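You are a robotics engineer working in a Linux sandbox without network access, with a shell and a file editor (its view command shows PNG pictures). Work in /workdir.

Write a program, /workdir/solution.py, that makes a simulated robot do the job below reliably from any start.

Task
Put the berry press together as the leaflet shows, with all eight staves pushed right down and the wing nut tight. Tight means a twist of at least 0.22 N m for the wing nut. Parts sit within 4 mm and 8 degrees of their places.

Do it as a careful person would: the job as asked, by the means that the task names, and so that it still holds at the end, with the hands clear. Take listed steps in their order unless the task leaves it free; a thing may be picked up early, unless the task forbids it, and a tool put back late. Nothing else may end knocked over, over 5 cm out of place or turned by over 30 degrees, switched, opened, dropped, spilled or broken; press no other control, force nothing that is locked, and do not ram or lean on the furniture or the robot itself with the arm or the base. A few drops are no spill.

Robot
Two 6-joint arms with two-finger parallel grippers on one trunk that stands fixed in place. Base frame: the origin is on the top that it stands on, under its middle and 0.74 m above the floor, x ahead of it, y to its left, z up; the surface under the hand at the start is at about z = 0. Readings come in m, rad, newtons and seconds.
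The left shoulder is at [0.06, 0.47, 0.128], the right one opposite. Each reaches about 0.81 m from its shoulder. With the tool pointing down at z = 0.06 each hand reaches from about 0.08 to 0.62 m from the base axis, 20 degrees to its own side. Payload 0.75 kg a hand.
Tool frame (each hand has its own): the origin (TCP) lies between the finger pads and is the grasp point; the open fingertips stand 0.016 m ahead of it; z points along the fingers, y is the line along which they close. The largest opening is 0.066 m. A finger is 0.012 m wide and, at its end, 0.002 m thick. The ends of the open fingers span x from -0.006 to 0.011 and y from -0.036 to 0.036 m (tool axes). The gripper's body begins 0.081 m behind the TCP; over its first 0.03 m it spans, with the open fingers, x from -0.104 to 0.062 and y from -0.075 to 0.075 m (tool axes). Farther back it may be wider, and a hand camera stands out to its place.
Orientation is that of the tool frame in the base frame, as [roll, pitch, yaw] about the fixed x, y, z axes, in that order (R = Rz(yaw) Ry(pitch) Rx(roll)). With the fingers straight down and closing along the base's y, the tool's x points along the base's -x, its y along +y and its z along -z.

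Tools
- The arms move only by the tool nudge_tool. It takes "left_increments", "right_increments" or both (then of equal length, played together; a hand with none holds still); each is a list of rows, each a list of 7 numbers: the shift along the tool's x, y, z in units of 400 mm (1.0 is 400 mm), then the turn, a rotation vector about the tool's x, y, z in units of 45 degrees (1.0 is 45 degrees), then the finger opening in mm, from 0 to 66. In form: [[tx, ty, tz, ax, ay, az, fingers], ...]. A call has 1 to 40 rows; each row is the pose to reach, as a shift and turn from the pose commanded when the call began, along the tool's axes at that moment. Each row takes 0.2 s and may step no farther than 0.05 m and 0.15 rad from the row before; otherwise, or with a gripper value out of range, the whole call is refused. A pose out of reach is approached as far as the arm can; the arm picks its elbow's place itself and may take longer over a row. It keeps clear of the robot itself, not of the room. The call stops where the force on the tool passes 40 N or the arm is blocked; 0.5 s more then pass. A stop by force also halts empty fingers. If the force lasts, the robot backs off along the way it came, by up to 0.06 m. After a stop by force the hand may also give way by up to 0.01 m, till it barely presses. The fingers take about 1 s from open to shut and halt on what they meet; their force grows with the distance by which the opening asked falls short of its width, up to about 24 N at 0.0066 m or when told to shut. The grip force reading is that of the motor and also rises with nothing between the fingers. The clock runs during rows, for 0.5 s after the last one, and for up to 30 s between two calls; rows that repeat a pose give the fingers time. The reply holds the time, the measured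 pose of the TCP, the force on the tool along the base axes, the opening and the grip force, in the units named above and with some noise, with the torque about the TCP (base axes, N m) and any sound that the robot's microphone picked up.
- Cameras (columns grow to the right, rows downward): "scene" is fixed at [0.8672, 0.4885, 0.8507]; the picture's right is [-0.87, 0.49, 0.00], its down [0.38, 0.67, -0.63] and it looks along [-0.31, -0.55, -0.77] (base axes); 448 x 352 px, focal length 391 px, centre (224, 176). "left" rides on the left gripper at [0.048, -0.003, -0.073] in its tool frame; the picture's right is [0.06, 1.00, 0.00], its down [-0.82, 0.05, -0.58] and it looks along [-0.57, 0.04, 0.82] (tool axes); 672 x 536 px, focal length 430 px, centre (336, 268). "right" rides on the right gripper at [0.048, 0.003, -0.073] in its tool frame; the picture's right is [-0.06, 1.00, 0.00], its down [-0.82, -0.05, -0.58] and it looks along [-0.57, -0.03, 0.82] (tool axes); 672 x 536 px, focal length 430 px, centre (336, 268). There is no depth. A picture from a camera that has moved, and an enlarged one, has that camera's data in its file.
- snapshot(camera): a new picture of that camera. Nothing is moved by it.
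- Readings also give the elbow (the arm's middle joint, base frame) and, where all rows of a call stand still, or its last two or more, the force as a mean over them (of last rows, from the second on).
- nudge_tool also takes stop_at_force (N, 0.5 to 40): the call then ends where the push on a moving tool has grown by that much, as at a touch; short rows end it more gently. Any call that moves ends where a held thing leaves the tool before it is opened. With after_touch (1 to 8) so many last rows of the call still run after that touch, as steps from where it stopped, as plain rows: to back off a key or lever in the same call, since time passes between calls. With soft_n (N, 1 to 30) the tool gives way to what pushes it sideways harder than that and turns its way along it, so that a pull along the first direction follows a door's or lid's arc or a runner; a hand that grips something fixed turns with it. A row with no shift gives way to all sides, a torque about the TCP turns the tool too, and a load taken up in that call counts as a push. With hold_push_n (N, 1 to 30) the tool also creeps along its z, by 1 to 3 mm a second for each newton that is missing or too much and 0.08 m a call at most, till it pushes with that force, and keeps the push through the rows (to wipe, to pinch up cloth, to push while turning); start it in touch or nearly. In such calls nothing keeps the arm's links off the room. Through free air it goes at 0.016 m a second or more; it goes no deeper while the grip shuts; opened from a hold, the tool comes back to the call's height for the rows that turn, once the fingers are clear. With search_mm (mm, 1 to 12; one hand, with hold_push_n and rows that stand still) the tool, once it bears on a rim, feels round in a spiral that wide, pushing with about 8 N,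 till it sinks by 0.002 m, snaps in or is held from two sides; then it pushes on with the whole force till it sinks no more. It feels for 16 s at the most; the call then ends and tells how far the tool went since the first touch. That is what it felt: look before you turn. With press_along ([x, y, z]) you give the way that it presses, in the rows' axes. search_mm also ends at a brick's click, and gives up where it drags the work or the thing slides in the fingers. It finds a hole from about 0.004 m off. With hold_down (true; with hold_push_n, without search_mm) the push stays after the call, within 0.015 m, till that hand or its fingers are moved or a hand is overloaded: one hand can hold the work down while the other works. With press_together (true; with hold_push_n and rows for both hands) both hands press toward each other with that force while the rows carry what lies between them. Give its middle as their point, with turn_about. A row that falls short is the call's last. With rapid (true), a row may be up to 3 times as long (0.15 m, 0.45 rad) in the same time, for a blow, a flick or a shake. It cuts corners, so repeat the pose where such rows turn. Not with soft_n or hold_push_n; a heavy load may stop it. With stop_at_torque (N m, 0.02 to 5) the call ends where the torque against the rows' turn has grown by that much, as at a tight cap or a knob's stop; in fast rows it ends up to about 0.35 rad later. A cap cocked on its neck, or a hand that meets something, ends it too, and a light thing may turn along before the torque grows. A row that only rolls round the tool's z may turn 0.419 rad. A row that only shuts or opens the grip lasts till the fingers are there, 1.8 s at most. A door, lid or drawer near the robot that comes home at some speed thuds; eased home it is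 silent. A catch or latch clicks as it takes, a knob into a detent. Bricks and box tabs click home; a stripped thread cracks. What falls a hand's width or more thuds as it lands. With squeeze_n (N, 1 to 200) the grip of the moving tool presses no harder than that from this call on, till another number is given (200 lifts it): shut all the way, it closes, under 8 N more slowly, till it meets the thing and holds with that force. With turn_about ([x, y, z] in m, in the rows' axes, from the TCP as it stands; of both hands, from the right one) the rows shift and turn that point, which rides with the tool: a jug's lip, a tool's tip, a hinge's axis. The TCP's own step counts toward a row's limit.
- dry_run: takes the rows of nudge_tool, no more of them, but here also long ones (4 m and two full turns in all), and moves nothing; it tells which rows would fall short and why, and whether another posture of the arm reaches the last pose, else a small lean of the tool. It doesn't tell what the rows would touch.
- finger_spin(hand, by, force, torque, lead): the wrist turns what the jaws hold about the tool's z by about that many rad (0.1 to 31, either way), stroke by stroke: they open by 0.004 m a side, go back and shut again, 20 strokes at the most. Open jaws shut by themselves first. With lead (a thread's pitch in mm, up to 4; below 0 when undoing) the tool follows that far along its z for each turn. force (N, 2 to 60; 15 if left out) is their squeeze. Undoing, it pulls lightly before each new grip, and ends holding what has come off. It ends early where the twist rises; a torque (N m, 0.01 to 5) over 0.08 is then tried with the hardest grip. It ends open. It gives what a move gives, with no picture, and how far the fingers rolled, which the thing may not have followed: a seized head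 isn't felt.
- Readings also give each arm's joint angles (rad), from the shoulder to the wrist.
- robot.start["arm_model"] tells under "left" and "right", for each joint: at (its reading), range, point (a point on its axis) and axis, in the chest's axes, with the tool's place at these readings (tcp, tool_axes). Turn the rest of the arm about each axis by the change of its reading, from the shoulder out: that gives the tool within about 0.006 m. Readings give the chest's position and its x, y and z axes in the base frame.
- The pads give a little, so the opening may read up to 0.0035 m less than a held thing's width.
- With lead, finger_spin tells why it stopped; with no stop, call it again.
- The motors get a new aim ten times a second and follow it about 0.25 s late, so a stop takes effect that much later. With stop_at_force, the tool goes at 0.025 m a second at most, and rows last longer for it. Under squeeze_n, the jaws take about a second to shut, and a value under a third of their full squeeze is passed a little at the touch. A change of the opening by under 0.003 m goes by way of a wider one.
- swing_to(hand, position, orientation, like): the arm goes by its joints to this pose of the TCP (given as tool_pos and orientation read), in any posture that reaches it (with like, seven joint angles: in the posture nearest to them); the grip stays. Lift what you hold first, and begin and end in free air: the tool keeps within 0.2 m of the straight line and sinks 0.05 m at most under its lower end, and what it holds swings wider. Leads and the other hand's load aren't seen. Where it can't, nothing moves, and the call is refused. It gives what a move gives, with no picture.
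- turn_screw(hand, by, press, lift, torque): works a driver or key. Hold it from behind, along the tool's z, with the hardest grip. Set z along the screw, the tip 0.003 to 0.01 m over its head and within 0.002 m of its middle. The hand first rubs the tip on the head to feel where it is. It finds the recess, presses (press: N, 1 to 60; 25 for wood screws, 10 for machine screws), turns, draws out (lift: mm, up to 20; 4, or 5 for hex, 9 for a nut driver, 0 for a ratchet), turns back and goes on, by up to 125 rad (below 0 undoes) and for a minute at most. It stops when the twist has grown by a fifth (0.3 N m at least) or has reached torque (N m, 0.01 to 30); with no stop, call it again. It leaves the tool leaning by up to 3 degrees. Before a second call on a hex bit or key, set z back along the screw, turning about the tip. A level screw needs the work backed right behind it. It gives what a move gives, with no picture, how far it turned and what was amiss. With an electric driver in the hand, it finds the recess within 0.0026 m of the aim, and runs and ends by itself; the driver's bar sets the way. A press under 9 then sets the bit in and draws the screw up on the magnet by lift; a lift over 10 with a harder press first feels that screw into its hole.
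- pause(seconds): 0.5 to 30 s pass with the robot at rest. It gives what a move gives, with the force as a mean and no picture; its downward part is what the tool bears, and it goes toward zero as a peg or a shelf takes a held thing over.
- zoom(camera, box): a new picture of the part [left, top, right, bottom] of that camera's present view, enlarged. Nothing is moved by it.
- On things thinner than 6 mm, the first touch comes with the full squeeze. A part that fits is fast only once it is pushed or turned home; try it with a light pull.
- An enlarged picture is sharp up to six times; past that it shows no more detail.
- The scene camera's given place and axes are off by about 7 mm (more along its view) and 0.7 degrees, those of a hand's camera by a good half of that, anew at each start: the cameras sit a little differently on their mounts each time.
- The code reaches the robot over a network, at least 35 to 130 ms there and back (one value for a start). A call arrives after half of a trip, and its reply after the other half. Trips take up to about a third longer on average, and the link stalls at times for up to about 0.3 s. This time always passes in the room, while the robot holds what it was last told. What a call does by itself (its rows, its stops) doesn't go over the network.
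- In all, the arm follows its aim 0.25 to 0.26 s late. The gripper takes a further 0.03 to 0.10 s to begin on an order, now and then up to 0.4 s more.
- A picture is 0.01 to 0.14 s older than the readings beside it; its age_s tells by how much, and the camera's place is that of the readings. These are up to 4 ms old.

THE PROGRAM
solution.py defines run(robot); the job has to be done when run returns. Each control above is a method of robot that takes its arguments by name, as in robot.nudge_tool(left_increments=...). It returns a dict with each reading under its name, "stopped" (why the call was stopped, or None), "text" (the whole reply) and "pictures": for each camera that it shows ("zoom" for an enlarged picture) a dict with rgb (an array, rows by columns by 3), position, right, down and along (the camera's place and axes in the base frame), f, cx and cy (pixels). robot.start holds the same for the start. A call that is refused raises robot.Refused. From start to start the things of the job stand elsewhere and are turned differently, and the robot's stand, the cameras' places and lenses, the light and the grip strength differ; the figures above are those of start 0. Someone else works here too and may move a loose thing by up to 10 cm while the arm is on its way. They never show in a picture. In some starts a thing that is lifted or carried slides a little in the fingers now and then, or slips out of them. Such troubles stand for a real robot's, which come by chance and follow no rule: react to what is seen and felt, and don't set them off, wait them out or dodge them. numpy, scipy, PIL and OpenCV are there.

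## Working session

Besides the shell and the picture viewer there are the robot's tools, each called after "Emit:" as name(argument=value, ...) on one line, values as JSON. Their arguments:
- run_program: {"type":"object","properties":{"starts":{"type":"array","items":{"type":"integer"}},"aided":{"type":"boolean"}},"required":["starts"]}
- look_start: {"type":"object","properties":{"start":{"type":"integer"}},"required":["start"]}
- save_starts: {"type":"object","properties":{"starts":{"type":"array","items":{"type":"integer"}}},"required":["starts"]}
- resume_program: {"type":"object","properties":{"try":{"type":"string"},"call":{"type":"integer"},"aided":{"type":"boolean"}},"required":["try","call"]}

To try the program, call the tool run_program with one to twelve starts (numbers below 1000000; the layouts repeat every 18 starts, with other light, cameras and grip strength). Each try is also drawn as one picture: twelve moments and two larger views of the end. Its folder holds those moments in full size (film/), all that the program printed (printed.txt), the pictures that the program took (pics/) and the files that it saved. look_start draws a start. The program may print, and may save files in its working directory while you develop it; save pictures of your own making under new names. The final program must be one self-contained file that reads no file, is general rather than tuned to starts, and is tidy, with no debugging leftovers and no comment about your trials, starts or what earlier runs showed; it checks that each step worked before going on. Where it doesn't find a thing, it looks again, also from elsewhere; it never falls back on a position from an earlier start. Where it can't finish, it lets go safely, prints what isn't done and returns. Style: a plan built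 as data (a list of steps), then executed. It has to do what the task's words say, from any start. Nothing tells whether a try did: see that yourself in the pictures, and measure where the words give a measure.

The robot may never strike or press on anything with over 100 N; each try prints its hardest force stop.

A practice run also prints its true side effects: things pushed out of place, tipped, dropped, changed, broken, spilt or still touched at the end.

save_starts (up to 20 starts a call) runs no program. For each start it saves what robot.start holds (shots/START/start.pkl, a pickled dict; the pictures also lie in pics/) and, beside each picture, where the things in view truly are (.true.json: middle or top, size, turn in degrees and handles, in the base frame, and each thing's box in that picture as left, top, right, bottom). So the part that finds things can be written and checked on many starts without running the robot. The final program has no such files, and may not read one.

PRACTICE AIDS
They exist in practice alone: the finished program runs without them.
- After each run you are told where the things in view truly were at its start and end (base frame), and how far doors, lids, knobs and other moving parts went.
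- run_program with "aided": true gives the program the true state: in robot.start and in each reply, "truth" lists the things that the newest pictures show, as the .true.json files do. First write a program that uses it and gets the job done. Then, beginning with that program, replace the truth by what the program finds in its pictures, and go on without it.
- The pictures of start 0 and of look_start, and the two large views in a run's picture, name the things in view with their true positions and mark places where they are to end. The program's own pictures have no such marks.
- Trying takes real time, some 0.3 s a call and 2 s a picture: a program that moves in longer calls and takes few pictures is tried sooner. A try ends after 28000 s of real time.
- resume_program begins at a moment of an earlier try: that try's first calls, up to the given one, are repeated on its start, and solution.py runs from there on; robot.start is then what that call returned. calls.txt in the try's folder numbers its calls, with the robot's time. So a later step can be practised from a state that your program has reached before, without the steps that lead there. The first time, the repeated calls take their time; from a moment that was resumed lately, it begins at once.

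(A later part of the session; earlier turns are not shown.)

```bash
cd /workdir; cat src/j_handling.py src/i_grasps.py
```

```text
# ---------------------------------------------------------------- moving things about

HOVER = 25 * MM
LIFTS = sorted(itertools.product((0, 0.05, 0.1, 0.17, 0.27), repeat=2), key=sum)


class Handling(World):
    """Carrying, picking, putting down and searching, with either arm."""

    def clearance(self, arm, q, obstacles):
        bodies = arm.bodies(q, max(arm.width, arm.opening))
        if arm.held:
            bodies.append((arm.held.shape, bodies[2][1] @ arm.held.local))
        return min(obstacles.gap(bodies), obstacles.height(bodies))

    def route(self, arm, goal):
        """Goals that lead the arm to other joint angles, over whatever is in between."""
        obstacles = self.obstacles(arm, arm.held)
        ends = [(self.clearance(arm, q, obstacles), arm.pose_at(q)) for q in (arm.q, goal)]

        def is_free(q):
            away = [step_between(T, arm.pose_at(q)) for _, T in ends]
            need = min(gap - 2 * MM + 0.08 * (norm(s[:3]) + 0.1 * norm(s[3:])) for (gap, _), s in zip(ends, away))
            return self.clearance(arm, q, obstacles) >= min(need, 22 * MM)

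        for first, last in LIFTS:
            corners = [arm.q, arm.raised(arm.q, first), arm.raised(goal, last), goal]
            legs = [(a, b) for a, b in itertools.pairwise(corners) if norm(a - b) > 1e-6]
            if all(is_free(q) for a, b in legs for q in arm.sweep(a, b, 0.02)):
                return [q for a, b in legs for q in arm.sweep(a, b, 0.03 if arm.held else 0.042)]
        raise Trouble(f"the {arm.name} arm finds no free way")

    def travel(self, arm, T, direction=-EZ):
        """Takes the tool to T by a free way, arriving along a direction."""
        if not arm.in_step:
            arm.regain_step()
        arrival = arm.run_up(T, direction)
        arm.follow(self.route(arm, arrival[0]) + arrival[1:])
        self.check_hold(arm)

    def rest(self, arm):
        """Folds the arm away at its own side of the table."""
        T = pose(arm.shoulder + [0.25, 0.03 * arm.side, 0.15], DOWN)
        if norm(arm.position - T[:3, 3]) > 0.04:
            self.travel(arm, T)

    def make_way(self, arm):
        self.rest(next(other for other in self.arms if other is not arm))

    def withdraw(self, arm, *offsets):
        """Moves the tool off in a straight line, by the first of the offsets that is within reach."""
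        for offset in offsets:
            if arm.joints_for(moved(arm.pose_at(arm.goal), offset)) is not None:
                goals = arm.onward(offset, 12 * MM)
                arm.follow(goals + goals[-1:], free=False)
                return
        arm.follow(arm.sweep(arm.goal, arm.raised(arm.goal, 0.05), 0.015), free=False)

    # ---- looking for things

    def survey_poses(self, arm, place):
        """Poses from which the hand's camera looks down at a place, the steepest first."""
        heading = heading_of(place - arm.shoulder)
        for distance, pitch in itertools.product((0.3, 0.38), np.arange(-15, 36, 10) * DEG):
            axes = turn(EZ, heading) @ turn(EY, -pitch) @ pose(axes=DOWN)
            sight = arm.mount[:3, 3] + distance * np.array([-np.sin(17 * DEG), 0, np.cos(17 * DEG)])
            T = pose(place - axes[:3, :3] @ sight, axes)
            q = arm.joints_for(T, 0.1)
            if q is not None and self.clearance(arm, q, self.obstacles(arm, arm.held)) > 25 * MM:
                yield T

    def inspect(self, arm, place, without=(), landmarks=3):
        """Brings the hand's camera over a place and takes a picture; None if it cannot get there."""
        T = next(self.survey_poses(arm, place), None)
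        if T is None:
            return None
        self.travel(arm, T)
        return self.look(arm, without, landmarks)

    def nearest_arm(self, place):
        return min(self.arms, key=lambda arm: norm(arm.shoulder - place) + 9 * bool(arm.held))

    def search(self, things):
        """Looks for things that are not found, farther and farther afield and from more sides."""
        def missing():
            return [thing for thing in things if not thing.found]

        for thing in missing():
            if thing.seen:
                self.discover(self.zoom(thing.position, 0.3), self.scene, self.cells(thing.position, 0.11), [thing])
        if missing():
            for arm in self.arms:
                self.rest(arm)
            self.discover(self.mosaic(self.cells()), self.scene, self.cells(), missing())
        places = apply(self.board.pose, [[x, y, 0] for y in (0.27, -0.33, -0.02) for x in (-0.1, 0.08)])
        for leniency, place in itertools.product((0, 0.1), [t.position for t in missing() if t.seen] + list(places)):
            if not missing():
                return
            arm = self.nearest_arm(place)
            self.make_way(arm)
            view = self.inspect(arm, place)
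            if view:
                self.discover(view, arm.camera, self.cells(place, 0.2), missing(), leniency)
        if missing():
            raise Trouble(f"the {missing()[0].kind.name} is not to be found")

    def sight(self, arm, thing, shifted=2 * MM):
        """Makes sure with the hand's camera that a loose thing is where it was, and learns just where."""
        view = self.look(arm, [thing])
        thing.loosen(spread_of(np.array([shifted, shifted, 0.5 * MM]), np.array([1, 1, 3]) * DEG))
        if not self.see(view, arm.camera, thing, 0.5):
            thing.found = False
            self.discover(view, arm.camera, self.cells(thing.position, 0.11), [thing])
            raise Trouble(f"the {thing.kind.name} is not where it was")
        self.ground(thing)

    # ---- holding things

    def shut_on(self, arm, thing, spot):
        """Shuts the fingers on a thing, which comes to lie square and midway between them."""
        T, opening = thing.pose, arm.opening
        arm.set_opening(0)
        if not -4.5 * MM < arm.width - spot.width < 2.5 * MM:
            width = arm.width
            arm.set_opening(opening)
            self.withdraw(arm, -STAND_OFF * arm.pose[:3, 2])
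            thing.loosen(spread_of(np.array([4, 4, 1]) * MM, np.array([2, 2, 8]) * DEG))
            raise Trouble(f"the fingers missed the {thing.kind.name}, shutting to {width / MM:.0f} mm")
        tool, centre, across = arm.pose, apply(T, spot.centre), T[:3, :3] @ spot.across
        y = tool[:3, 1]
        squared = pose(centre - y * (y @ (centre - tool[:3, 3])), aligning(across * np.sign(across @ y), y)) @ pose(-centre)
        thing.put(squared @ T, spread_of(np.array([1.5, 0.6, 1.5]) * MM, np.array([1.5, 3, 1.5]) * DEG, tool), arm)
        arm.held, arm.hold = thing, spot

    def check_hold(self, arm):
        if arm.held and arm.width < arm.hold.width - 6 * MM:
            thing, arm.held = arm.held, None
            thing.attach(None)
            thing.found = False
            raise Trouble(f"the {thing.kind.name} slipped out of the fingers")

    def see_held(self, view, arm):
        """Learns how the held thing lies in the fingers, where it may have slid or swung."""
        thing = arm.held
        about = carry(apply(thing.pose, arm.hold.centre), thing.position)
        slip = about @ spread_of(np.array([1, 0.2, 1]) * MM, np.array([0.4, 2, 0.4]) * DEG, arm.pose) @ about.T
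        thing.loosen(0.2 ** 2 * slip)
        if not self.see(view, arm.camera, thing, slips=(1.5 ** 2 * slip, 6 ** 2 * slip)):
            raise Trouble(f"the {thing.kind.name} is not to be made out in the fingers")

    def let_go(self, arm, wider, parent=None):
        thing, arm.held = arm.held, None
        thing.attach(parent)
        arm.set_opening(arm.hold.width + wider)

    def pick(self, arm, thing, grasp):
        arm.opening = grasp.opening
        planned = thing.pose @ grasp.tool
        self.travel(arm, planned @ shift(z=-STAND_OFF), planned[:3, 2])
        self.sight(arm, thing)
        grasp = free_grasp(arm, thing, replace(grasp, pinch=replace(grasp.pinch, give=4 * MM)), self.obstacles(arm, thing), 1 * MM)
        if grasp is None or norm(step_between(thing.pose @ grasp.tool @ shift(z=-STAND_OFF), arm.pose)[:3]) > 25 * MM:
            raise Trouble(f"the {thing.kind.name} lies otherwise than it seemed")
        T = thing.pose @ grasp.tool
        near = T @ shift(z=-0.45 * STAND_OFF)
        arm.follow(arm.line(arm.pose_at(arm.goal), near, 12 * MM) + arm.line(near, T, 6 * MM) + [arm.must_reach(T)])
        if norm(arm.position - T[:3, 3]) > 1.5 * MM:
            arm.follow(arm.line(T, T @ shift(z=-6 * MM)) + arm.line(T @ shift(z=-6 * MM), T, 2.5 * MM))
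        self.shut_on(arm, thing, grasp.pinch)
        self.withdraw(arm, 45 * MM * EZ, 30 * MM * (EZ - T[:3, 2]))
        self.check_hold(arm)

    def put_down(self, arm, goal):
        """Sets the held thing on the table with the pose goal, which may be tilted so that it falls flat."""
        thing = arm.held
        self.travel(arm, moved(goal @ inv(thing.local), HOVER * EZ))
        self.see_held(self.look(arm), arm)
        T = goal @ inv(thing.local)
        obstacles, opening = self.obstacles(arm, thing), arm.hold.width + 14 * MM
        T = moved(T, -EZ * min(obstacles.height([(thing.shape, moved(goal, 0.03 * EZ))]) - 0.029,
                               obstacles.height(hand_bodies(moved(T, 0.03 * EZ), opening)) - 0.03))
        arm.follow(arm.line(arm.pose_at(arm.goal), T, 6 * MM) + [arm.must_reach(T)], free=False)
        self.check_hold(arm)
        self.let_go(arm, 14 * MM)
        self.withdraw(arm, -STAND_OFF * T[:3, 2], STAND_OFF * EZ)
        up = max((sign * thing.pose[:3, :3] @ thing.kind.rests[0][2, :3] for sign in (1, -1)), key=lambda v: v[2])
        flat = aligning(up, EZ) @ thing.pose[:3, :3]
        fallen = angle_between(up, EZ) * thing.shape.radius / 3
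        thing.put(pose([*thing.position[:2], self.level(thing.position) + thing.kind.height(flat)], flat),
                  spread_of(np.array([2 * MM + fallen, 2 * MM + fallen, 0.5 * MM]), np.array([1, 1, 5]) * DEG))
        self.sight(arm, thing)


# ---------------------------------------------------------------- ways to take hold of things

STAND_OFF = 55 * MM
STEEPEST = 57 * DEG
TIP_HEIGHT = 1.8 * MM


@dataclass
class Pinch:
    centre: np.ndarray        # where the pads meet the thing, in its frame
    across: np.ndarray        # the line along which they close
    width: float
    depth: float              # how far the fingertips go past the centre
    give: float               # how much higher they may stay, to keep off the table
    skews: tuple = (0,)       # turns against its faces that the squeeze will put right
    cost: float = 0.0
    pad: float = PAD_MIDDLE


def pinch(centre, across, width, depth, give, **more):
    return Pinch(np.array(centre, float) * MM, np.asarray(across, float), width * MM, depth * MM, give * MM, **more)


RADII = np.c_[circle(1), np.zeros(24)]
PITCHES = (np.array([0, 7.5, 15, 22.5, 30, 34, 38, 45, 52, 56, 60, 67.5, 75, 82.5]) + np.c_[0:360:90].astype(float)).ravel() * DEG
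SKEWS = tuple(np.array([0, 14, -14, 28, -28]) * DEG)
PINCHES = {
    CAGE: [pinch(50.5 * u + 25 * EZ, u, 18.3, 3.5, 0) for u in RADII[::3] if abs(u[0]) < 0.9],
    STAVE: [pinch(z * EZ, across, width, 4, 4, skews=SKEWS[:3]) for z in (-20, 20) for across, width in ((EY, 28), (EX, 11))],
    TUBE: [pinch(z * EZ, u, 26, 5, 2) for z in (-21, 21) for u in RADII[:12]],
    PLATE: [pinch(10 * EZ, u, 32, 7, 2) for u in RADII[:12]],
    BLOCK: [pinch(x * EX, EY, 30, 5, 6, skews=SKEWS, cost=abs(x) / 30) for x in (0, -16, 16, -27, 27)]
    + [pinch((x, y, 0), EZ, 16, 4, 0, skews=SKEWS, cost=0.3) for x in (-16, 16) for y in (-7, 7)],
    COLLAR: [pinch((0, 0, 0), u, 34, 5, 5) for u in RADII[:12]] + [pinch(12 * u, EZ, 10, 4, 0, cost=1) for u in RADII[::2]],
    NUT: [pinch((0, 0, 1), u, 26, 7, 3, cost=abs(u[0]), pad=1 * MM) for u in RADII[3:10]],
}
STAVE_ENDS = {end: pinch(end * 33 * EZ, EX, 11, 7, 0) for end in (-1, 1)}
SPINDLE = pinch(104 * EZ, EY, 11.8, 10, 0)
TOPPLES = {BLOCK: 45 * DEG, COLLAR: 45 * DEG, STAVE: 45 * DEG, PLATE: 25 * DEG, TUBE: 8 * DEG, NUT: 10 * DEG}


@dataclass
class Grasp:
    pinch: Pinch
    tool: np.ndarray          # the tool's pose in the thing's frame as the fingers shut
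    held: np.ndarray          # the same once they have squared it
    opening: float
    cost: float = 0.0


def tool_at(spot, z, y):
    """The tool's pose in a thing's frame for a pinch, pointing along z and closing along y."""
    x = cross(y, z)
    return pose(spot.centre + z * (spot.depth - FINGER_TIP) - x * spot.pad, np.c_[x, y, z])


def slant(kind, held):
    """How far a tool that holds a thing like this leans when the thing is the right way up."""
    return float(np.arccos(np.clip(abs(held[2, 2]) if kind.flips else -held[2, 2], -1, 1)))


def release_pose(kind, held):
    """How to turn a thing held like this before letting go: level, or so that it falls level; None if there is no way."""
    rests = [kind.rests[0] @ flip for flip in (UPRIGHT, FLIPPED, turn(EZ, np.pi))[:1 + 2 * kind.flips]]
    rest = min(rests, key=lambda R: (R @ held)[2, 2])
    z = (rest @ held)[:3, 2]
    tip = np.clip(angle_between(z, -EZ) - 45 * DEG, 0, TOPPLES.get(kind, 0))
    return turn(unit(cross(z, -EZ)), tip) @ rest if angle_between(z, -EZ) - tip < 53 * DEG else None


def reachable_grasps(arm, thing):
    """Grasps from above that the arm can reach, the most natural first."""
    T, found = thing.pose, []
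    up = T[2, :3]
    for spot in PINCHES[thing.kind]:
        if abs(spot.across @ up) > 0.6 or spot.centre @ up < -6 * MM:
            continue
        first = EY if abs(spot.across[2]) > 0.5 else EZ
        normal = unit(up - (up @ spot.across) * spot.across)
        for pitch, skewed, sign in itertools.product(PITCHES, spot.skews, (1, -1)):
            z = np.cos(pitch) * first + np.sin(pitch) * cross(spot.across, first)
            if -z @ up < np.cos(STEEPEST):
                continue
            held = tool_at(spot, z, sign * spot.across)
            tool = pose(spot.centre, rot(normal * skewed)) @ pose(-spot.centre) @ held
            q = arm.joints_for(T @ tool, 0.03)
            if q is not None:
                lean = angle_between(z, -up) + (slant(thing.kind, held) if thing.kind is not STAVE else 0)
                cost = (spot.cost + lean + 2.5 * abs(skewed) + 1.5 * abs(spot.across @ up) + 0.03 * norm(q - arm.q)
                        + 3 * max(0, ELBOW_BEND + 0.5 - q[2]) + 0.3 * abs(q[3]) + 2 * max(0, abs(q[5]) - 2.7))
                opening = spot.width / np.cos(skewed) + 14 * MM * abs(np.tan(skewed)) + 18 * MM
                found.append(Grasp(spot, tool, held, opening, cost))
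    return sorted(found, key=lambda grasp: grasp.cost)


def free_grasp(arm, thing, grasp, obstacles, room):
    """The grasp, raised off the table as far as it must be, or None if the hand has no room for it."""
    T = thing.pose @ grasp.tool
    lift = max(0, TIP_HEIGHT - obstacles.height(hand_bodies(T, grasp.opening) + hand_bodies(T, grasp.pinch.width)))
    T = moved(T, lift * EZ)
    if lift > grasp.pinch.give or obstacles.height(hand_bodies(T, grasp.opening)) < TIP_HEIGHT - 0.5 * MM:
        return None
    own = apply(thing.pose, thing.shape.skin)
    for back in (0, 0.4 * STAND_OFF, STAND_OFF):
        q = arm.joints_for(T @ shift(z=-back))
        if q is None or obstacles.gap(arm.bodies(q, grasp.opening)) < room + 0.1 * back:
            return None
        if min(shape.distance(at, own) for shape, at in arm.bodies(q, grasp.opening)[:3]) < 2 * MM:
            return None
    rise = thing.pose[2, :3] * lift
    return Grasp(grasp.pinch, moved(grasp.tool, rise), moved(grasp.held, rise), grasp.opening, grasp.cost)


def free_grasps(arm, thing, obstacles, suits):
    """Suitable grasps with ample room round the hand, then those with little."""
    grasps = reachable_grasps(arm, thing)
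    for room, narrower in ((7 * MM, 0), (2.5 * MM, 7 * MM)):
        for grasp in filter(suits, grasps):
            free = free_grasp(arm, thing, replace(grasp, opening=grasp.opening - narrower), obstacles, room)
            if free:
                yield free


def best_goal(arm, held, opening, goals, rises, fits):
    """Of the poses [(cost, pose)] for a held thing, the easiest that fits and is in reach at each rise above it."""
    options = []
    for cost, goal in goals:
        joints = []
        for rise in rises:
            joints.append(arm.joints_for(moved(goal @ held, rise * EZ), 0.06))
            if joints[-1] is None or abs(joints[-1][5] - joints[0][5]) > 1:
                break
        else:
            q = joints[0]
            options.append((cost + 0.05 * norm(q - arm.q) + 0.5 * abs(q[3]) + 2 * max(0, abs(q[5]) - 2.6)
                            + 2 * max(0, ELBOW_BEND + 0.6 - min(j[2] for j in joints)), goal, q))
    options.sort(key=lambda option: option[0])
    return next(((cost, goal) for cost, goal, q in options[:120] if fits(goal, arm.bodies(q, opening))), None)
```

```bash
cd /workdir; cat src/g_arm.py src/h_world.py
```

```text
# ---------------------------------------------------------------- the arms

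UPPER_ARM, FOREARM, HAND = np.hypot(0.06, 0.3), 0.3, 0.1997
ELBOW_BEND = np.arctan2(0.06, 0.3)
JOINT_LOW = np.array([-2.9, -1.7, ELBOW_BEND + 0.3, -2.9, 0.2, -2.98])
JOINT_HIGH = np.array([2.9, 1.21, 2.9, 2.9, 2.12, 2.98])
SLIDING_LAG = np.array([3, 10, 8, 3, 4, 3]) * 1e-3
STIFFNESS = np.array([80, 80, 80, 10, 10, 10.0])
WOBBLE = spread_of(0.5 * MM, 0.15 * DEG)
WIDE_OPEN = 66 * MM
DOWN = np.diag([-1.0, 1.0, -1.0])


def linkage(shoulder, q):
    """The poses of the upper arm, the forearm and the tool, and the tool's Jacobian."""
    side = np.sign(shoulder[1])
    base = rot(-side * q[0] * EZ)
    upper = pose(shoulder, base @ rot((q[1] + ELBOW_BEND) * EY))
    fore = pose(shoulder + UPPER_ARM * upper[:3, 2], base @ rot((q[1] + q[2]) * EY))
    rolled = fore[:3, :3] @ rot(-side * q[3] * EZ)
    axes = rolled @ rot(q[4] * EY) @ rot(-side * q[5] * EZ)
    wrist = fore[:3, 3] + FOREARM * fore[:3, 2]
    tool = pose(wrist + HAND * axes[:, 2], axes)
    hinges = np.array([-side * EZ, base[:, 1], base[:, 1], -side * fore[:3, 2], rolled[:, 1], -side * axes[:, 2]])
    levers = tool[:3, 3] - [shoulder, shoulder, fore[:3, 3], wrist, wrist, wrist]
    return upper, fore, tool, np.vstack([np.cross(hinges, levers).T, hinges.T])


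def solve_joints(shoulder, T):
    """The joint angles, elbow up and wrist bent down, that put the tool at T; None if it is too far."""
    side = np.sign(shoulder[1])
    wrist = T[:3, 3] - HAND * T[:3, 2] - shoulder
    cosine = (wrist @ wrist - UPPER_ARM ** 2 - FOREARM ** 2) / (2 * UPPER_ARM * FOREARM)
    if abs(cosine) > 1:
        return None
    bend, heading = np.arccos(cosine), heading_of(wrist)
    lean = np.arctan2(norm(wrist[:2]), wrist[2]) - np.arctan2(FOREARM * np.sin(bend), UPPER_ARM + FOREARM * cosine)
    rest = rot(-(lean + bend) * EY) @ rot(-heading * EZ) @ T[:3, :3]
    return np.array([-side * heading, lean - ELBOW_BEND, bend + ELBOW_BEND, -side * np.arctan2(rest[1, 2], rest[0, 2]),
                     np.arccos(np.clip(rest[2, 2], -1, 1)), -side * np.arctan2(rest[2, 1], -rest[2, 0])])


def burden(q):
    """How much of its own weight the arm bears at the shoulder and at the elbow, each up to 1."""
    return np.array([(np.sin(q[1] + ELBOW_BEND) + np.sin(q[1] + q[2])) / 2, np.sin(q[1] + q[2])])


def hand_bodies(T, opening):
    return [(FINGERS[side], T @ shift(y=side * opening / 2)) for side in (-1, 1)] + [(PALM, T)]


class Arm:
    """An arm with soft, sticky joints whose true pose is somewhat off its readings.

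    Its errors in the belief: six joint offsets, a shift of its base, two sags, and a wobble that fades as it moves.
    """

    def __init__(self, robot, belief, name):
        self.robot, self.belief, self.name = robot, belief, name
        self.side = 1 if name == "left" else -1
        self.shoulder = np.array([0.06, 0.47 * self.side, 0.128])
        lasting = np.r_[np.array([1.3, 1.1, 1.3, 3, 2.6, 4]) * DEG, [3 * MM] * 3, [0.5 * DEG] * 2]
        self.errors, self.span = np.zeros(17), belief.add(self, np.diag(np.r_[lasting ** 2, np.diag(WOBBLE)]))
        self.q = np.delete(robot.start[f"{name}_joint angles"], 2)
        self.read(robot.start)
        self.goal, self.command, self.in_step = self.q.copy(), self.q.copy(), False
        self.way, self.trim = np.ones(6, int), np.zeros((2, 6))
        self.opening, self.held, self.hold, self.fingers_seen = min(self.width, WIDE_OPEN), None, None, False
        self.mount = inv(self.as_read(self.q)) @ View.of(robot.start["pictures"][name]).camera
        self.camera = Frame(belief, self, self.mount, spread_of(3.5 * MM, 0.45 * DEG))

    # ---- where it is

    def correct(self, change):
        self.errors += change

    def offsets(self, q):
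        return self.errors[:6] + np.r_[0, self.errors[9:11] * burden(q), 0, 0, 0]

    def as_read(self, q):
        return linkage(self.shoulder, q)[2]

    def pose_at(self, q):
        return nudged(moved(self.as_read(q + self.offsets(q)), self.errors[6:9]), self.errors[11:])

    @property
    def pose(self):
        return self.pose_at(self.q)

    @property
    def position(self):
        return self.pose[:3, 3]

    def rates(self):
        jacobian = linkage(self.shoulder, self.q + self.offsets(self.q))[3]
        rates = self.belief.blank()
        rates[:, self.span] = np.c_[jacobian, np.eye(6, 3), jacobian[:, 1:3] * burden(self.q), np.eye(6)]
        return rates

    def joints_for(self, T, margin=0.0):
        """The readings at which the tool truly is at T, or None if it cannot get there."""
        q = solve_joints(self.shoulder, moved(nudged(T, -self.errors[11:]), -self.errors[6:9]))
        if q is None:
            return None
        q = q - self.offsets(q)
        q[5] = wrap(q[5])
        return q if np.all((q > JOINT_LOW + margin) & (q < JOINT_HIGH - margin / 4)) else None

    def must_reach(self, T):
        q = self.joints_for(T)
        if q is None:
            raise Trouble(f"the {self.name} arm cannot reach {T[:3, 3].round(3)}")
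        return q

    def raised(self, q, height):
        """Joint angles with the tool so much higher, drawn in as far as that takes."""
        T = self.pose_at(q)
        for inward in np.arange(0, 0.3, 0.01) if height else ():
            above = self.joints_for(moved(T, height * EZ + inward * unit((self.shoulder - T[:3, 3]) * [1, 1, 0])))
            if above is not None and abs(above[5] - q[5]) < 1:
                return above
        return np.clip(q + height * np.array([0, -2.2, 0, 0, 1.8, 0]), JOINT_LOW, JOINT_HIGH) if height else q

    def bodies(self, q=None, opening=None):
        q, opening = self.q if q is None else q, self.width if opening is None else opening
        upper, fore = linkage(self.shoulder, q + self.offsets(q))[:2]
        return hand_bodies(self.pose_at(q), opening) + [(LINK, upper), (LINK, fore)]

    def read(self, reply):
        self.width = reply[f"{self.name}_gripper_width"]
        self.wrench = np.r_[reply[f"{self.name}_contact_force"], reply[f"{self.name}_wrist_torque"]]
        axes = Rotation.from_euler("xyz", reply[f"{self.name}_orientation"]).as_matrix()
        self.read_pose(pose(reply[f"{self.name}_tool_pos"], axes), np.delete(reply[f"{self.name}_joint angles"], 2))

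    def read_pose(self, T, q):
        _, _, tool, jacobian = linkage(self.shoulder, q)
        weighted = jacobian.T * np.repeat([1, 0.05], 3)
        q = q + np.linalg.solve(weighted @ jacobian + 1e-3 * np.eye(6), weighted @ step_between(tool, T))
        kept = np.exp(-norm(q - self.q) / 0.6 - 0.12 * min(1, norm(q - self.q) / 0.01))
        self.q = q
        self.errors[11:] *= kept
        span, rates = slice(self.span.stop - 6, self.span.stop), self.belief.blank()
        rates[:, span] = kept * np.eye(6)
        self.belief.redefine(span, rates, (1 - kept ** 2) * WOBBLE)

    def snapshot(self):
        view = View.of(self.robot.snapshot(camera=self.name)["pictures"][self.name])
        self.read_pose(view.camera @ inv(self.mount), self.q)
        view.camera = self.camera.pose
        return view

    # ---- how it moves

    def aim(self, goal):
        """The command that leaves the joints at goal when they arrive the way they last went."""
        sag = np.r_[0, [0.024, 0.006] * burden(goal), 0, 0.002, 0]
        return goal - sag + SLIDING_LAG * (2 * self.way - 1) + self.trim[self.way, range(6)]

    def yielding(self, q, force):
        """How far the commands have to lead the joints for the tool to push with a force."""
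        return linkage(self.shoulder, q)[3][:3].T @ force / STIFFNESS

    def send(self, commands, **options):
        """Plays joint commands as rows, in as few calls as it takes; returns the last reply."""
        commands = list(commands)
        while True:
            start, rows = self.as_read(self.command), []
            while commands and len(rows) < 40 and (not rows or norm(rows[-1][3:6]) < 3.6):
                step = step_between(self.as_read(self.command), self.as_read(commands[0]))
                share = min(1, 0.047 / (norm(step[:3]) + 1e-9), 0.14 / (norm(step[3:]) + 1e-9))
                self.command = commands.pop(0) if share == 1 else self.command + (commands[0] - self.command) * min(share, 0.7)
                local = inv(start) @ self.as_read(self.command)
                rows.append([*(local[:3, 3] / 0.4).tolist(), *(rotvec(local) / (45 * DEG)).tolist(), round(self.opening / MM, 2)])
            reply = self.call("nudge_tool", **{f"{self.name}_increments": rows}, **options)
            if reply["stopped"] or options:
                self.lose_step()
            if reply["stopped"] and not options:
                raise Trouble(f"the {self.name} arm was stopped: {reply['stopped']}")
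            if reply["stopped"] or not commands:
                return reply

    def call(self, control, **arguments):
        try:
            reply = getattr(self.robot, control)(**arguments)
        except self.robot.Refused as refusal:
            raise Trouble(f"{control} was refused: {refusal}") from refusal
        self.read(reply)
        return reply

    def lose_step(self):
        """After a call that chose its own end, the command is known only roughly."""
        self.goal, self.in_step = self.q.copy(), False
        self.command = self.aim(self.goal)

    def regain_step(self):
        T = self.as_read(self.command)
        self.call("swing_to", hand=self.name, position=T[:3, 3].tolist(), like=np.insert(self.command, 2, 0).tolist(),
                  orientation=Rotation.from_matrix(T[:3, :3]).as_euler("xyz").tolist())
        self.in_step = True

    def follow(self, goals, free=True, force=None, **options):
        """Leads the joints through goals, one a row. A free run teaches how far they come to rest off their aim."""
        commands, run = [], np.zeros(6)
        for goal, ahead in zip(goals, [*goals[2:], goals[-1], goals[-1]]):
            way = np.where(np.abs(ahead - self.goal) > 1.5e-3, ahead > self.goal, self.way)
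            way = np.where(np.abs(goal - self.goal) > 1e-3, goal > self.goal, way)
            run = run * (way == self.way) + np.abs(goal - self.goal)
            self.way, self.goal = way, goal
            commands.append(self.aim(goal))
        if force is not None:
            commands += [commands[-1] + self.yielding(self.goal, force) * share for share in (0.3, 0.6, 0.85, 1, 1)]
        reply = self.send(commands, **options)
        if free and force is None and self.in_step:
            error = np.clip(self.goal - self.q, -0.03, 0.03) * (run > 0.008)
            self.trim += 0.3 * error
            self.trim[self.way, range(6)] += 0.45 * error
        return reply

    def sweep(self, start, end, pace=0.04):
        """Goals along a straight way of the joints, easing in and out."""
        poses = [self.as_read(q) for q in np.linspace(start, end, 5)]
        steps = np.abs([step_between(a, b) for a, b in itertools.pairwise(poses)])
        length = 4 * max(max(norm(s[:3]) / pace, norm(s[3:]) / 0.135) for s in steps)
        strides = np.r_[0.4, 0.75, np.ones(max(0, int(np.ceil(length - 2.3)))), 0.75, 0.4] if length > 0.5 else np.ones(1)
        return [start + (end - start) * share for share in np.cumsum(strides) / strides.sum()]

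    def line(self, start, end, pace=8 * MM):
        """Goals along a straight way of the tool."""
        step = step_between(start, end)
        count = int(max(2, np.ceil(norm(step[:3]) / pace), np.ceil(norm(step[3:]) / 0.1)))
        return [self.must_reach(nudged(start, step * k / count)) for k in range(1, count + 1)]

    def onward(self, offset, pace=8 * MM):
        """Goals that carry on from the last one by an offset of the tool."""
        start = self.pose_at(self.goal)
        return self.line(start, moved(start, offset), pace)

    def run_up(self, T, direction, length=12 * MM):
        """Goals that come to T along a direction, with every joint sliding, as it must to end where it is told."""
        goal = self.must_reach(T)
        before = self.joints_for(moved(T, -length * direction))
        if before is None:
            before = 2 * goal - self.must_reach(moved(T, length * direction))
        lead = goal - before
        lead = np.where(lead < -1e-3, -1, 1) * np.maximum(np.abs(lead), 0.013)
        return [goal - lead * share for share in (1, 1, 0.7, 0.45, 0.2, 0, 0)]

    def miss(self, T, point, direction):
        """How far a point (in the tool's frame) lies sideways of where it would with the tool at T."""
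        return norm(cross(apply(T, point) - apply(self.pose, point), direction))

    def settle(self, T, direction, point, tolerance, tries=5):
        """Comes to T again and again until a point on the tool lies within a tolerance of its line."""
        for _ in range(tries):
            error = step_between(self.pose, T)
            if self.miss(T, point, direction) < tolerance and norm(error[:3]) < 3 * MM and norm(error[3:]) < 1.2 * DEG:
                return
            goals = self.run_up(T, direction)
            self.follow(self.sweep(self.goal, goals[0], 0.015) + goals[1:])

    def relax(self):
        """Stops pushing: the command comes back to where the joints are."""
        self.goal = self.q.copy()
        calm = self.aim(self.goal) - SLIDING_LAG * (2 * self.way - 1)
        self.send(np.linspace(self.command, calm, 4)[1:])

    def set_opening(self, opening):
        self.opening = float(np.clip(opening, 0, WIDE_OPEN))
        self.send([self.command])


# ---------------------------------------------------------------- the table and what is on it

KIT = {PAN: 1, CAGE: 1, STAVE: 8, TUBE: 1, PLATE: 1, BLOCK: 2, COLLAR: 1, NUT: 1}
SURE_MATCH = {PAN: 0.4, CAGE: 0.45, STAVE: 0.6, TUBE: 0.56, PLATE: 0.5, BLOCK: 0.62, COLLAR: 0.65, NUT: 0.5}


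class Obstacles:
    """Points on everything that a moving arm must keep off, and the board and table under them."""

    def __init__(self, bodies, board):
        self.points = np.vstack([apply(T, shape.skin) for shape, T in bodies])
        self.board = board

    def gap(self, bodies, far=0.03):
        centre = bodies[0][1][:3, 3]
        near = self.points[np.abs(self.points - centre).max(1) < 0.26]
        return min(shape.distance(T, self.points if shape is LINK else near, far) for shape, T in bodies)

    def height(self, bodies):
        points = np.vstack([apply(T, shape.skin) for shape, T in bodies if shape is not LINK])
        points = points[points[:, 2] < points[:, 2].min() + BOARD_TOP]
        return min(points[:, 2].min(), np.maximum(beyond_board(self.board, points), points[:, 2] - BOARD_TOP).min())


class World:
    def __init__(self, robot):
        self.robot, self.belief = robot, Belief()
        self.arms = [Arm(robot, self.belief, name) for name in ("left", "right")]
        self.overview = View.of(robot.start["pictures"]["scene"])
        self.scene = Frame(self.belief, None, self.overview.camera,
                           spread_of(np.array([7, 7, 11]) * MM, 0.7 * DEG, self.overview.camera))
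        self.board = Frame(self.belief, None, np.eye(4), np.zeros((6, 6)))
        self.leaflet = np.eye(4)
        self.things = [Thing(self.belief, kind) for kind, number in KIT.items() for _ in range(number)]

    def all(self, kind):
        return [thing for thing in self.things if thing.kind is kind]

    def bodies(self, without=()):
        """Everything known but the board, less some things and arms."""
        bodies = [thing.body for thing in self.things if thing.found and thing not in without]
        return bodies + [b for arm in self.arms if arm not in without for b in arm.bodies()] + [(LEAFLET, self.leaflet)]

    def obstacles(self, *without):
        return Obstacles(self.bodies(without), self.board.pose)

    def level(self, points, inset=0.0):
        return BOARD_TOP * (beyond_board(self.board.pose, points) < -inset)

    # ---- pictures

    def zoom(self, point, size):
        """An enlarged picture from the scene camera of so large a neighbourhood of a point."""
        view = self.overview
        view.camera = self.scene.pose
        whole = np.array([view.width, view.height])
        box = np.round(whole * np.clip(size * view.f / norm(point - view.eye) / view.height, 1 / 6, 1))
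        low = np.clip(np.round(view.project(point) - box / 2), 0, whole - box)
        return self.enlarged(low, low + box)

    def enlarged(self, low, high):
        reply = self.robot.zoom(camera="scene", box=[int(x) for x in (*low, *high)])
        view = View.of(reply["pictures"]["zoom"])
        view.camera = self.scene.pose
        return view

    def mosaic(self, places, times=4):
        """One large picture of the places, made of enlarged ones."""
        small = self.overview
        small.camera = self.scene.pose
        size = np.array([small.width, small.height])
        rgb = cv2.resize(small.rgb, None, fx=times, fy=times, interpolation=cv2.INTER_CUBIC)
        mask = np.ones(rgb.shape[:2], bool)
        pixels = small.project([p + [*corner, z] for p in places for corner in centred(CELL, CELL) / 1.5 for z in (0, 0.05)])
        for tile in np.unique(pixels[small.shows(pixels)] * times // size, axis=0).astype(int):
            (u, v), (width, height) = tile * size, size
            picture = self.enlarged(tile * size // times, (tile + 1) * size // times).rgb
            rgb[v:v + height, u:u + width] = cv2.resize(picture, (int(width), int(height)))
            mask[v + 3:v + height - 3, u + 3:u + width - 3] = False
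        return View(rgb, small.f * times, (small.centre + 0.5) * times - 0.5, self.scene.pose, mask)

    # ---- learning from pictures

    def doubt(self, camera, frame):
        """How the frame's pose, as the camera sees it, depends on the belief's errors."""
        return frame.rates() - carry(camera.position, frame.position) @ camera.rates()

    def match(self, view, camera, frame, bodies, others, slack=0.0):
        """Fits bodies that move with a frame to a view, within the doubt about that frame and some slack."""
        view.camera = camera.pose
        rates, ray = self.doubt(camera, frame), frame.position - view.eye
        across = 0.12 * MM + 0.25 * norm(ray) / view.f
        noise = spread_of(np.array([across, across, 0.005 * norm(ray)]), across / bodies[0][0].radius, aligning(EZ, ray))
        before = rates @ self.belief.spread @ rates.T + noise + slack
        found = fit(view, bodies, frame.position, before, others)
        return replace(found, score=found.score * (found.count >= 30), before=before)

    def learn(self, camera, frame, found):
        self.belief.absorb(self.doubt(camera, frame), found.before, found.step, 0.997 * found.spread + 0.003 * found.before)

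    def observe(self, view, camera, frame, bodies, others, slack=0.0, least=0.42):
        """Learns from a match if it is good enough."""
        found = self.match(view, camera, frame, bodies, others, slack)
        if found.score >= least:
            self.learn(camera, frame, found)
        return found.score >= least

    def see(self, view, camera, thing, least=0.42, slips=()):
        """Learns where a thing is; what is fitted into the cage moves with it.

        Slips are the spreads, small to large, by which it may have moved; a move has to match clearly better.
        """
        group = [thing] + [other for other in self.things if other.parent is thing and thing.kind is CAGE]
        scene = view, camera, thing, [t.body for t in group], self.bodies(group)
        best, moved_by = self.match(*scene), np.zeros((6, 6))
        for number, slip in enumerate(slips):
            if number == 0 or best.score < least + 0.08:
                other = self.match(*scene, slip)
                if other.score > best.score + 0.04:
                    best, moved_by = other, slip
        if best.score >= least:
            thing.loosen(moved_by)
            self.learn(camera, thing, best)
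        return best.score >= least

    def in_sight(self, view, without=()):
        """The things that stand in a view, the nearest first."""
        things = [t for t in self.things if t.found and t not in without and t.parent not in self.arms
                  and (t.position - view.eye) @ view.camera[:3, 2] > 0.03 and view.shows(view.project([t.position]), 20)[0]]
        return sorted(things, key=lambda t: norm(t.position - view.eye))

    def look(self, arm, without=(), landmarks=2):
        """A picture from a hand, with that hand's pose set right by the things that show in it."""
        view = arm.snapshot()
        if not arm.fingers_seen:
            arm.fingers_seen = self.see_fingers(view, arm)
        things = self.in_sight(view, without)
        if things:
            rates = self.doubt(arm.camera, things[0])[:3]
            if np.trace(rates @ self.belief.spread @ rates.T) > (7 * MM) ** 2:
                bodies = [t.body for t in things] + [(BOARD, self.board.pose)]
                self.observe(view, arm.camera, things[0], bodies, self.bodies(things), spread_of(1.5 * MM, 0.5 * DEG), 0.3)
        for thing in [t for t in things if not t.fitted or t.kind is CAGE][:landmarks]:
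            self.see(view, arm.camera, thing, 0.55)
        view.camera = arm.camera.pose
        return view

    def see_fingers(self, view, arm):
        return self.observe(view, arm.camera, arm, hand_bodies(arm.pose, arm.width)[:2], [], spread_of(0.4 * MM, 0.3 * DEG), 0.5)

    def ground(self, thing):
        """Learns from the fact that a loose thing rests on the board or the table."""
        T = thing.pose
        up = max((sign * T[:3, :3] @ rest[2, :3] for rest in thing.kind.rests for sign in (1, -1)), key=lambda v: v[2])
        if thing.kind.fold == 0 and abs(T[2, 2]) < 0.7:
            up = unit(EZ - T[2, 2] * T[:3, 2])
        edge = abs(beyond_board(self.board.pose, thing.position))
        tilt = rotvec(aligning(up, EZ))
        if norm(tilt) < (12 if edge > thing.shape.radius else 4) * DEG and edge > 12 * MM:
            drop = self.level(thing.position) + thing.kind.height(rot(tilt) @ T[:3, :3]) - T[2, 3]
            self.belief.measure(thing.rates()[2:5], np.r_[drop, tilt[:2]], [0.3 * MM, 0.3 * DEG, 0.3 * DEG])
        else:
            skin = apply(T, thing.shape.skin)
            self.belief.measure(thing.rates()[2:3], np.r_[(self.level(skin, 5 * MM) - skin[:, 2]).max()], [2.5 * MM])

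    # ---- finding things

    def find_board(self):
        """Finds the board ahead of the robot and the leaflet behind it, in the scene camera's picture."""
        view, hands = self.overview, [b for arm in self.arms for b in arm.bodies()]

        def best(shape, guesses, spread):
            view.camera = self.scene.pose
            fits = [(fit(view, [(shape, T)], T[:3, 3], spread, hands), T) for T in guesses]
            match, T = max(fits, key=lambda pair: pair[0].score * pair[0].count ** 0.3)
            if match.score < 0.3:
                raise Trouble("the board and the leaflet are not to be seen")
            T = nudged(T, match.step)
            return pose([*T[:2, 3], 0], turn(EZ, heading_of(T[:, 0])))

        guesses = [shift(x, y) for x in np.arange(0.42, 0.63, 0.04) for y in np.arange(-0.1, 0.11, 0.05)]
        board = best(BOARD, guesses, spread_of(np.array([20, 25, 10]) * MM, np.array([0.6, 0.6, 2.5]) * DEG))
        self.board.put(board, spread_of(np.array([30, 30, 0.1]) * MM, np.array([0.02, 0.02, 2]) * DEG))
        self.observe(view, self.scene, self.board, [(BOARD, board)], hands, least=0.3)
        guesses = [self.board.pose @ shift(-0.23, y) for y in np.arange(-0.16, 0.17, 0.08)]
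        self.leaflet = best(LEAFLET, guesses, spread_of(np.array([15, 30, 1]) * MM, np.array([0.3, 0.3, 6]) * DEG))

    def cells(self, centre=None, within=0.0):
        """The middles of the squares in which the table is searched."""
        board = self.board.pose
        places = apply(board, [[x, y, 0] for x in (np.arange(5) - 2.75) * CELL for y in (np.arange(10) - 4.5) * CELL])
        places[:, 2] = (BOARD_TOP + self.level(places, 0.03)) / 2
        if centre is not None:
            places = places[np.abs(places - centre)[:, :2].max(1) < within + CELL / 2]
        return list(places)

    def discover(self, view, camera, places, things, leniency=0.0):
        """Searches places in a view for those of the things that are not found yet."""
        for large in (True, False, False):
            missing = [t for t in things if not t.found and (t.kind.twins > 1) == large]
            if not missing:
                continue
            view.camera = camera.pose
            known = self.bodies()
            wanted = {kind: sum(t.kind is kind for t in missing) for kind in dict.fromkeys(t.kind for t in missing)}
            matches = spot(covered(view, known), wanted, self.board.pose, places, known)
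            taken = [outline_of(view, *t.body) for t in self.in_sight(view) if t.kind.twins == 1]
            seen_from, count = view.camera, len(taken)
            for score, kind, T in sorted(matches, key=lambda m: -m[0] - 3 * m[1].shape.radius):
                thing = next((t for t in missing if t.kind is kind and not t.found), None)
                view.camera = seen_from
                outline = outline_of(view, kind.shape, T)
                if thing and score > SURE_MATCH[kind] - leniency and all(shared(outline, other) < 0.45 for other in taken):
                    taken.append(outline)
                    self.note(view, camera, thing, camera.pose @ inv(seen_from) @ T)
            if len(taken) == count and not large:
                return

    def note(self, view, camera, thing, T):
        """Takes a thing as found at T in a view."""
        ray = T[:3, 3] - camera.position
        thing.put(T, spread_of(np.array([3 * MM, 3 * MM, 3 * MM + 0.01 * norm(ray)]), 4 * DEG, aligning(EZ, ray)), camera)
        thing.attach(None)
        thing.seen = thing.found = True
        self.see(view, camera, thing, 0.3)
        self.ground(thing)
```

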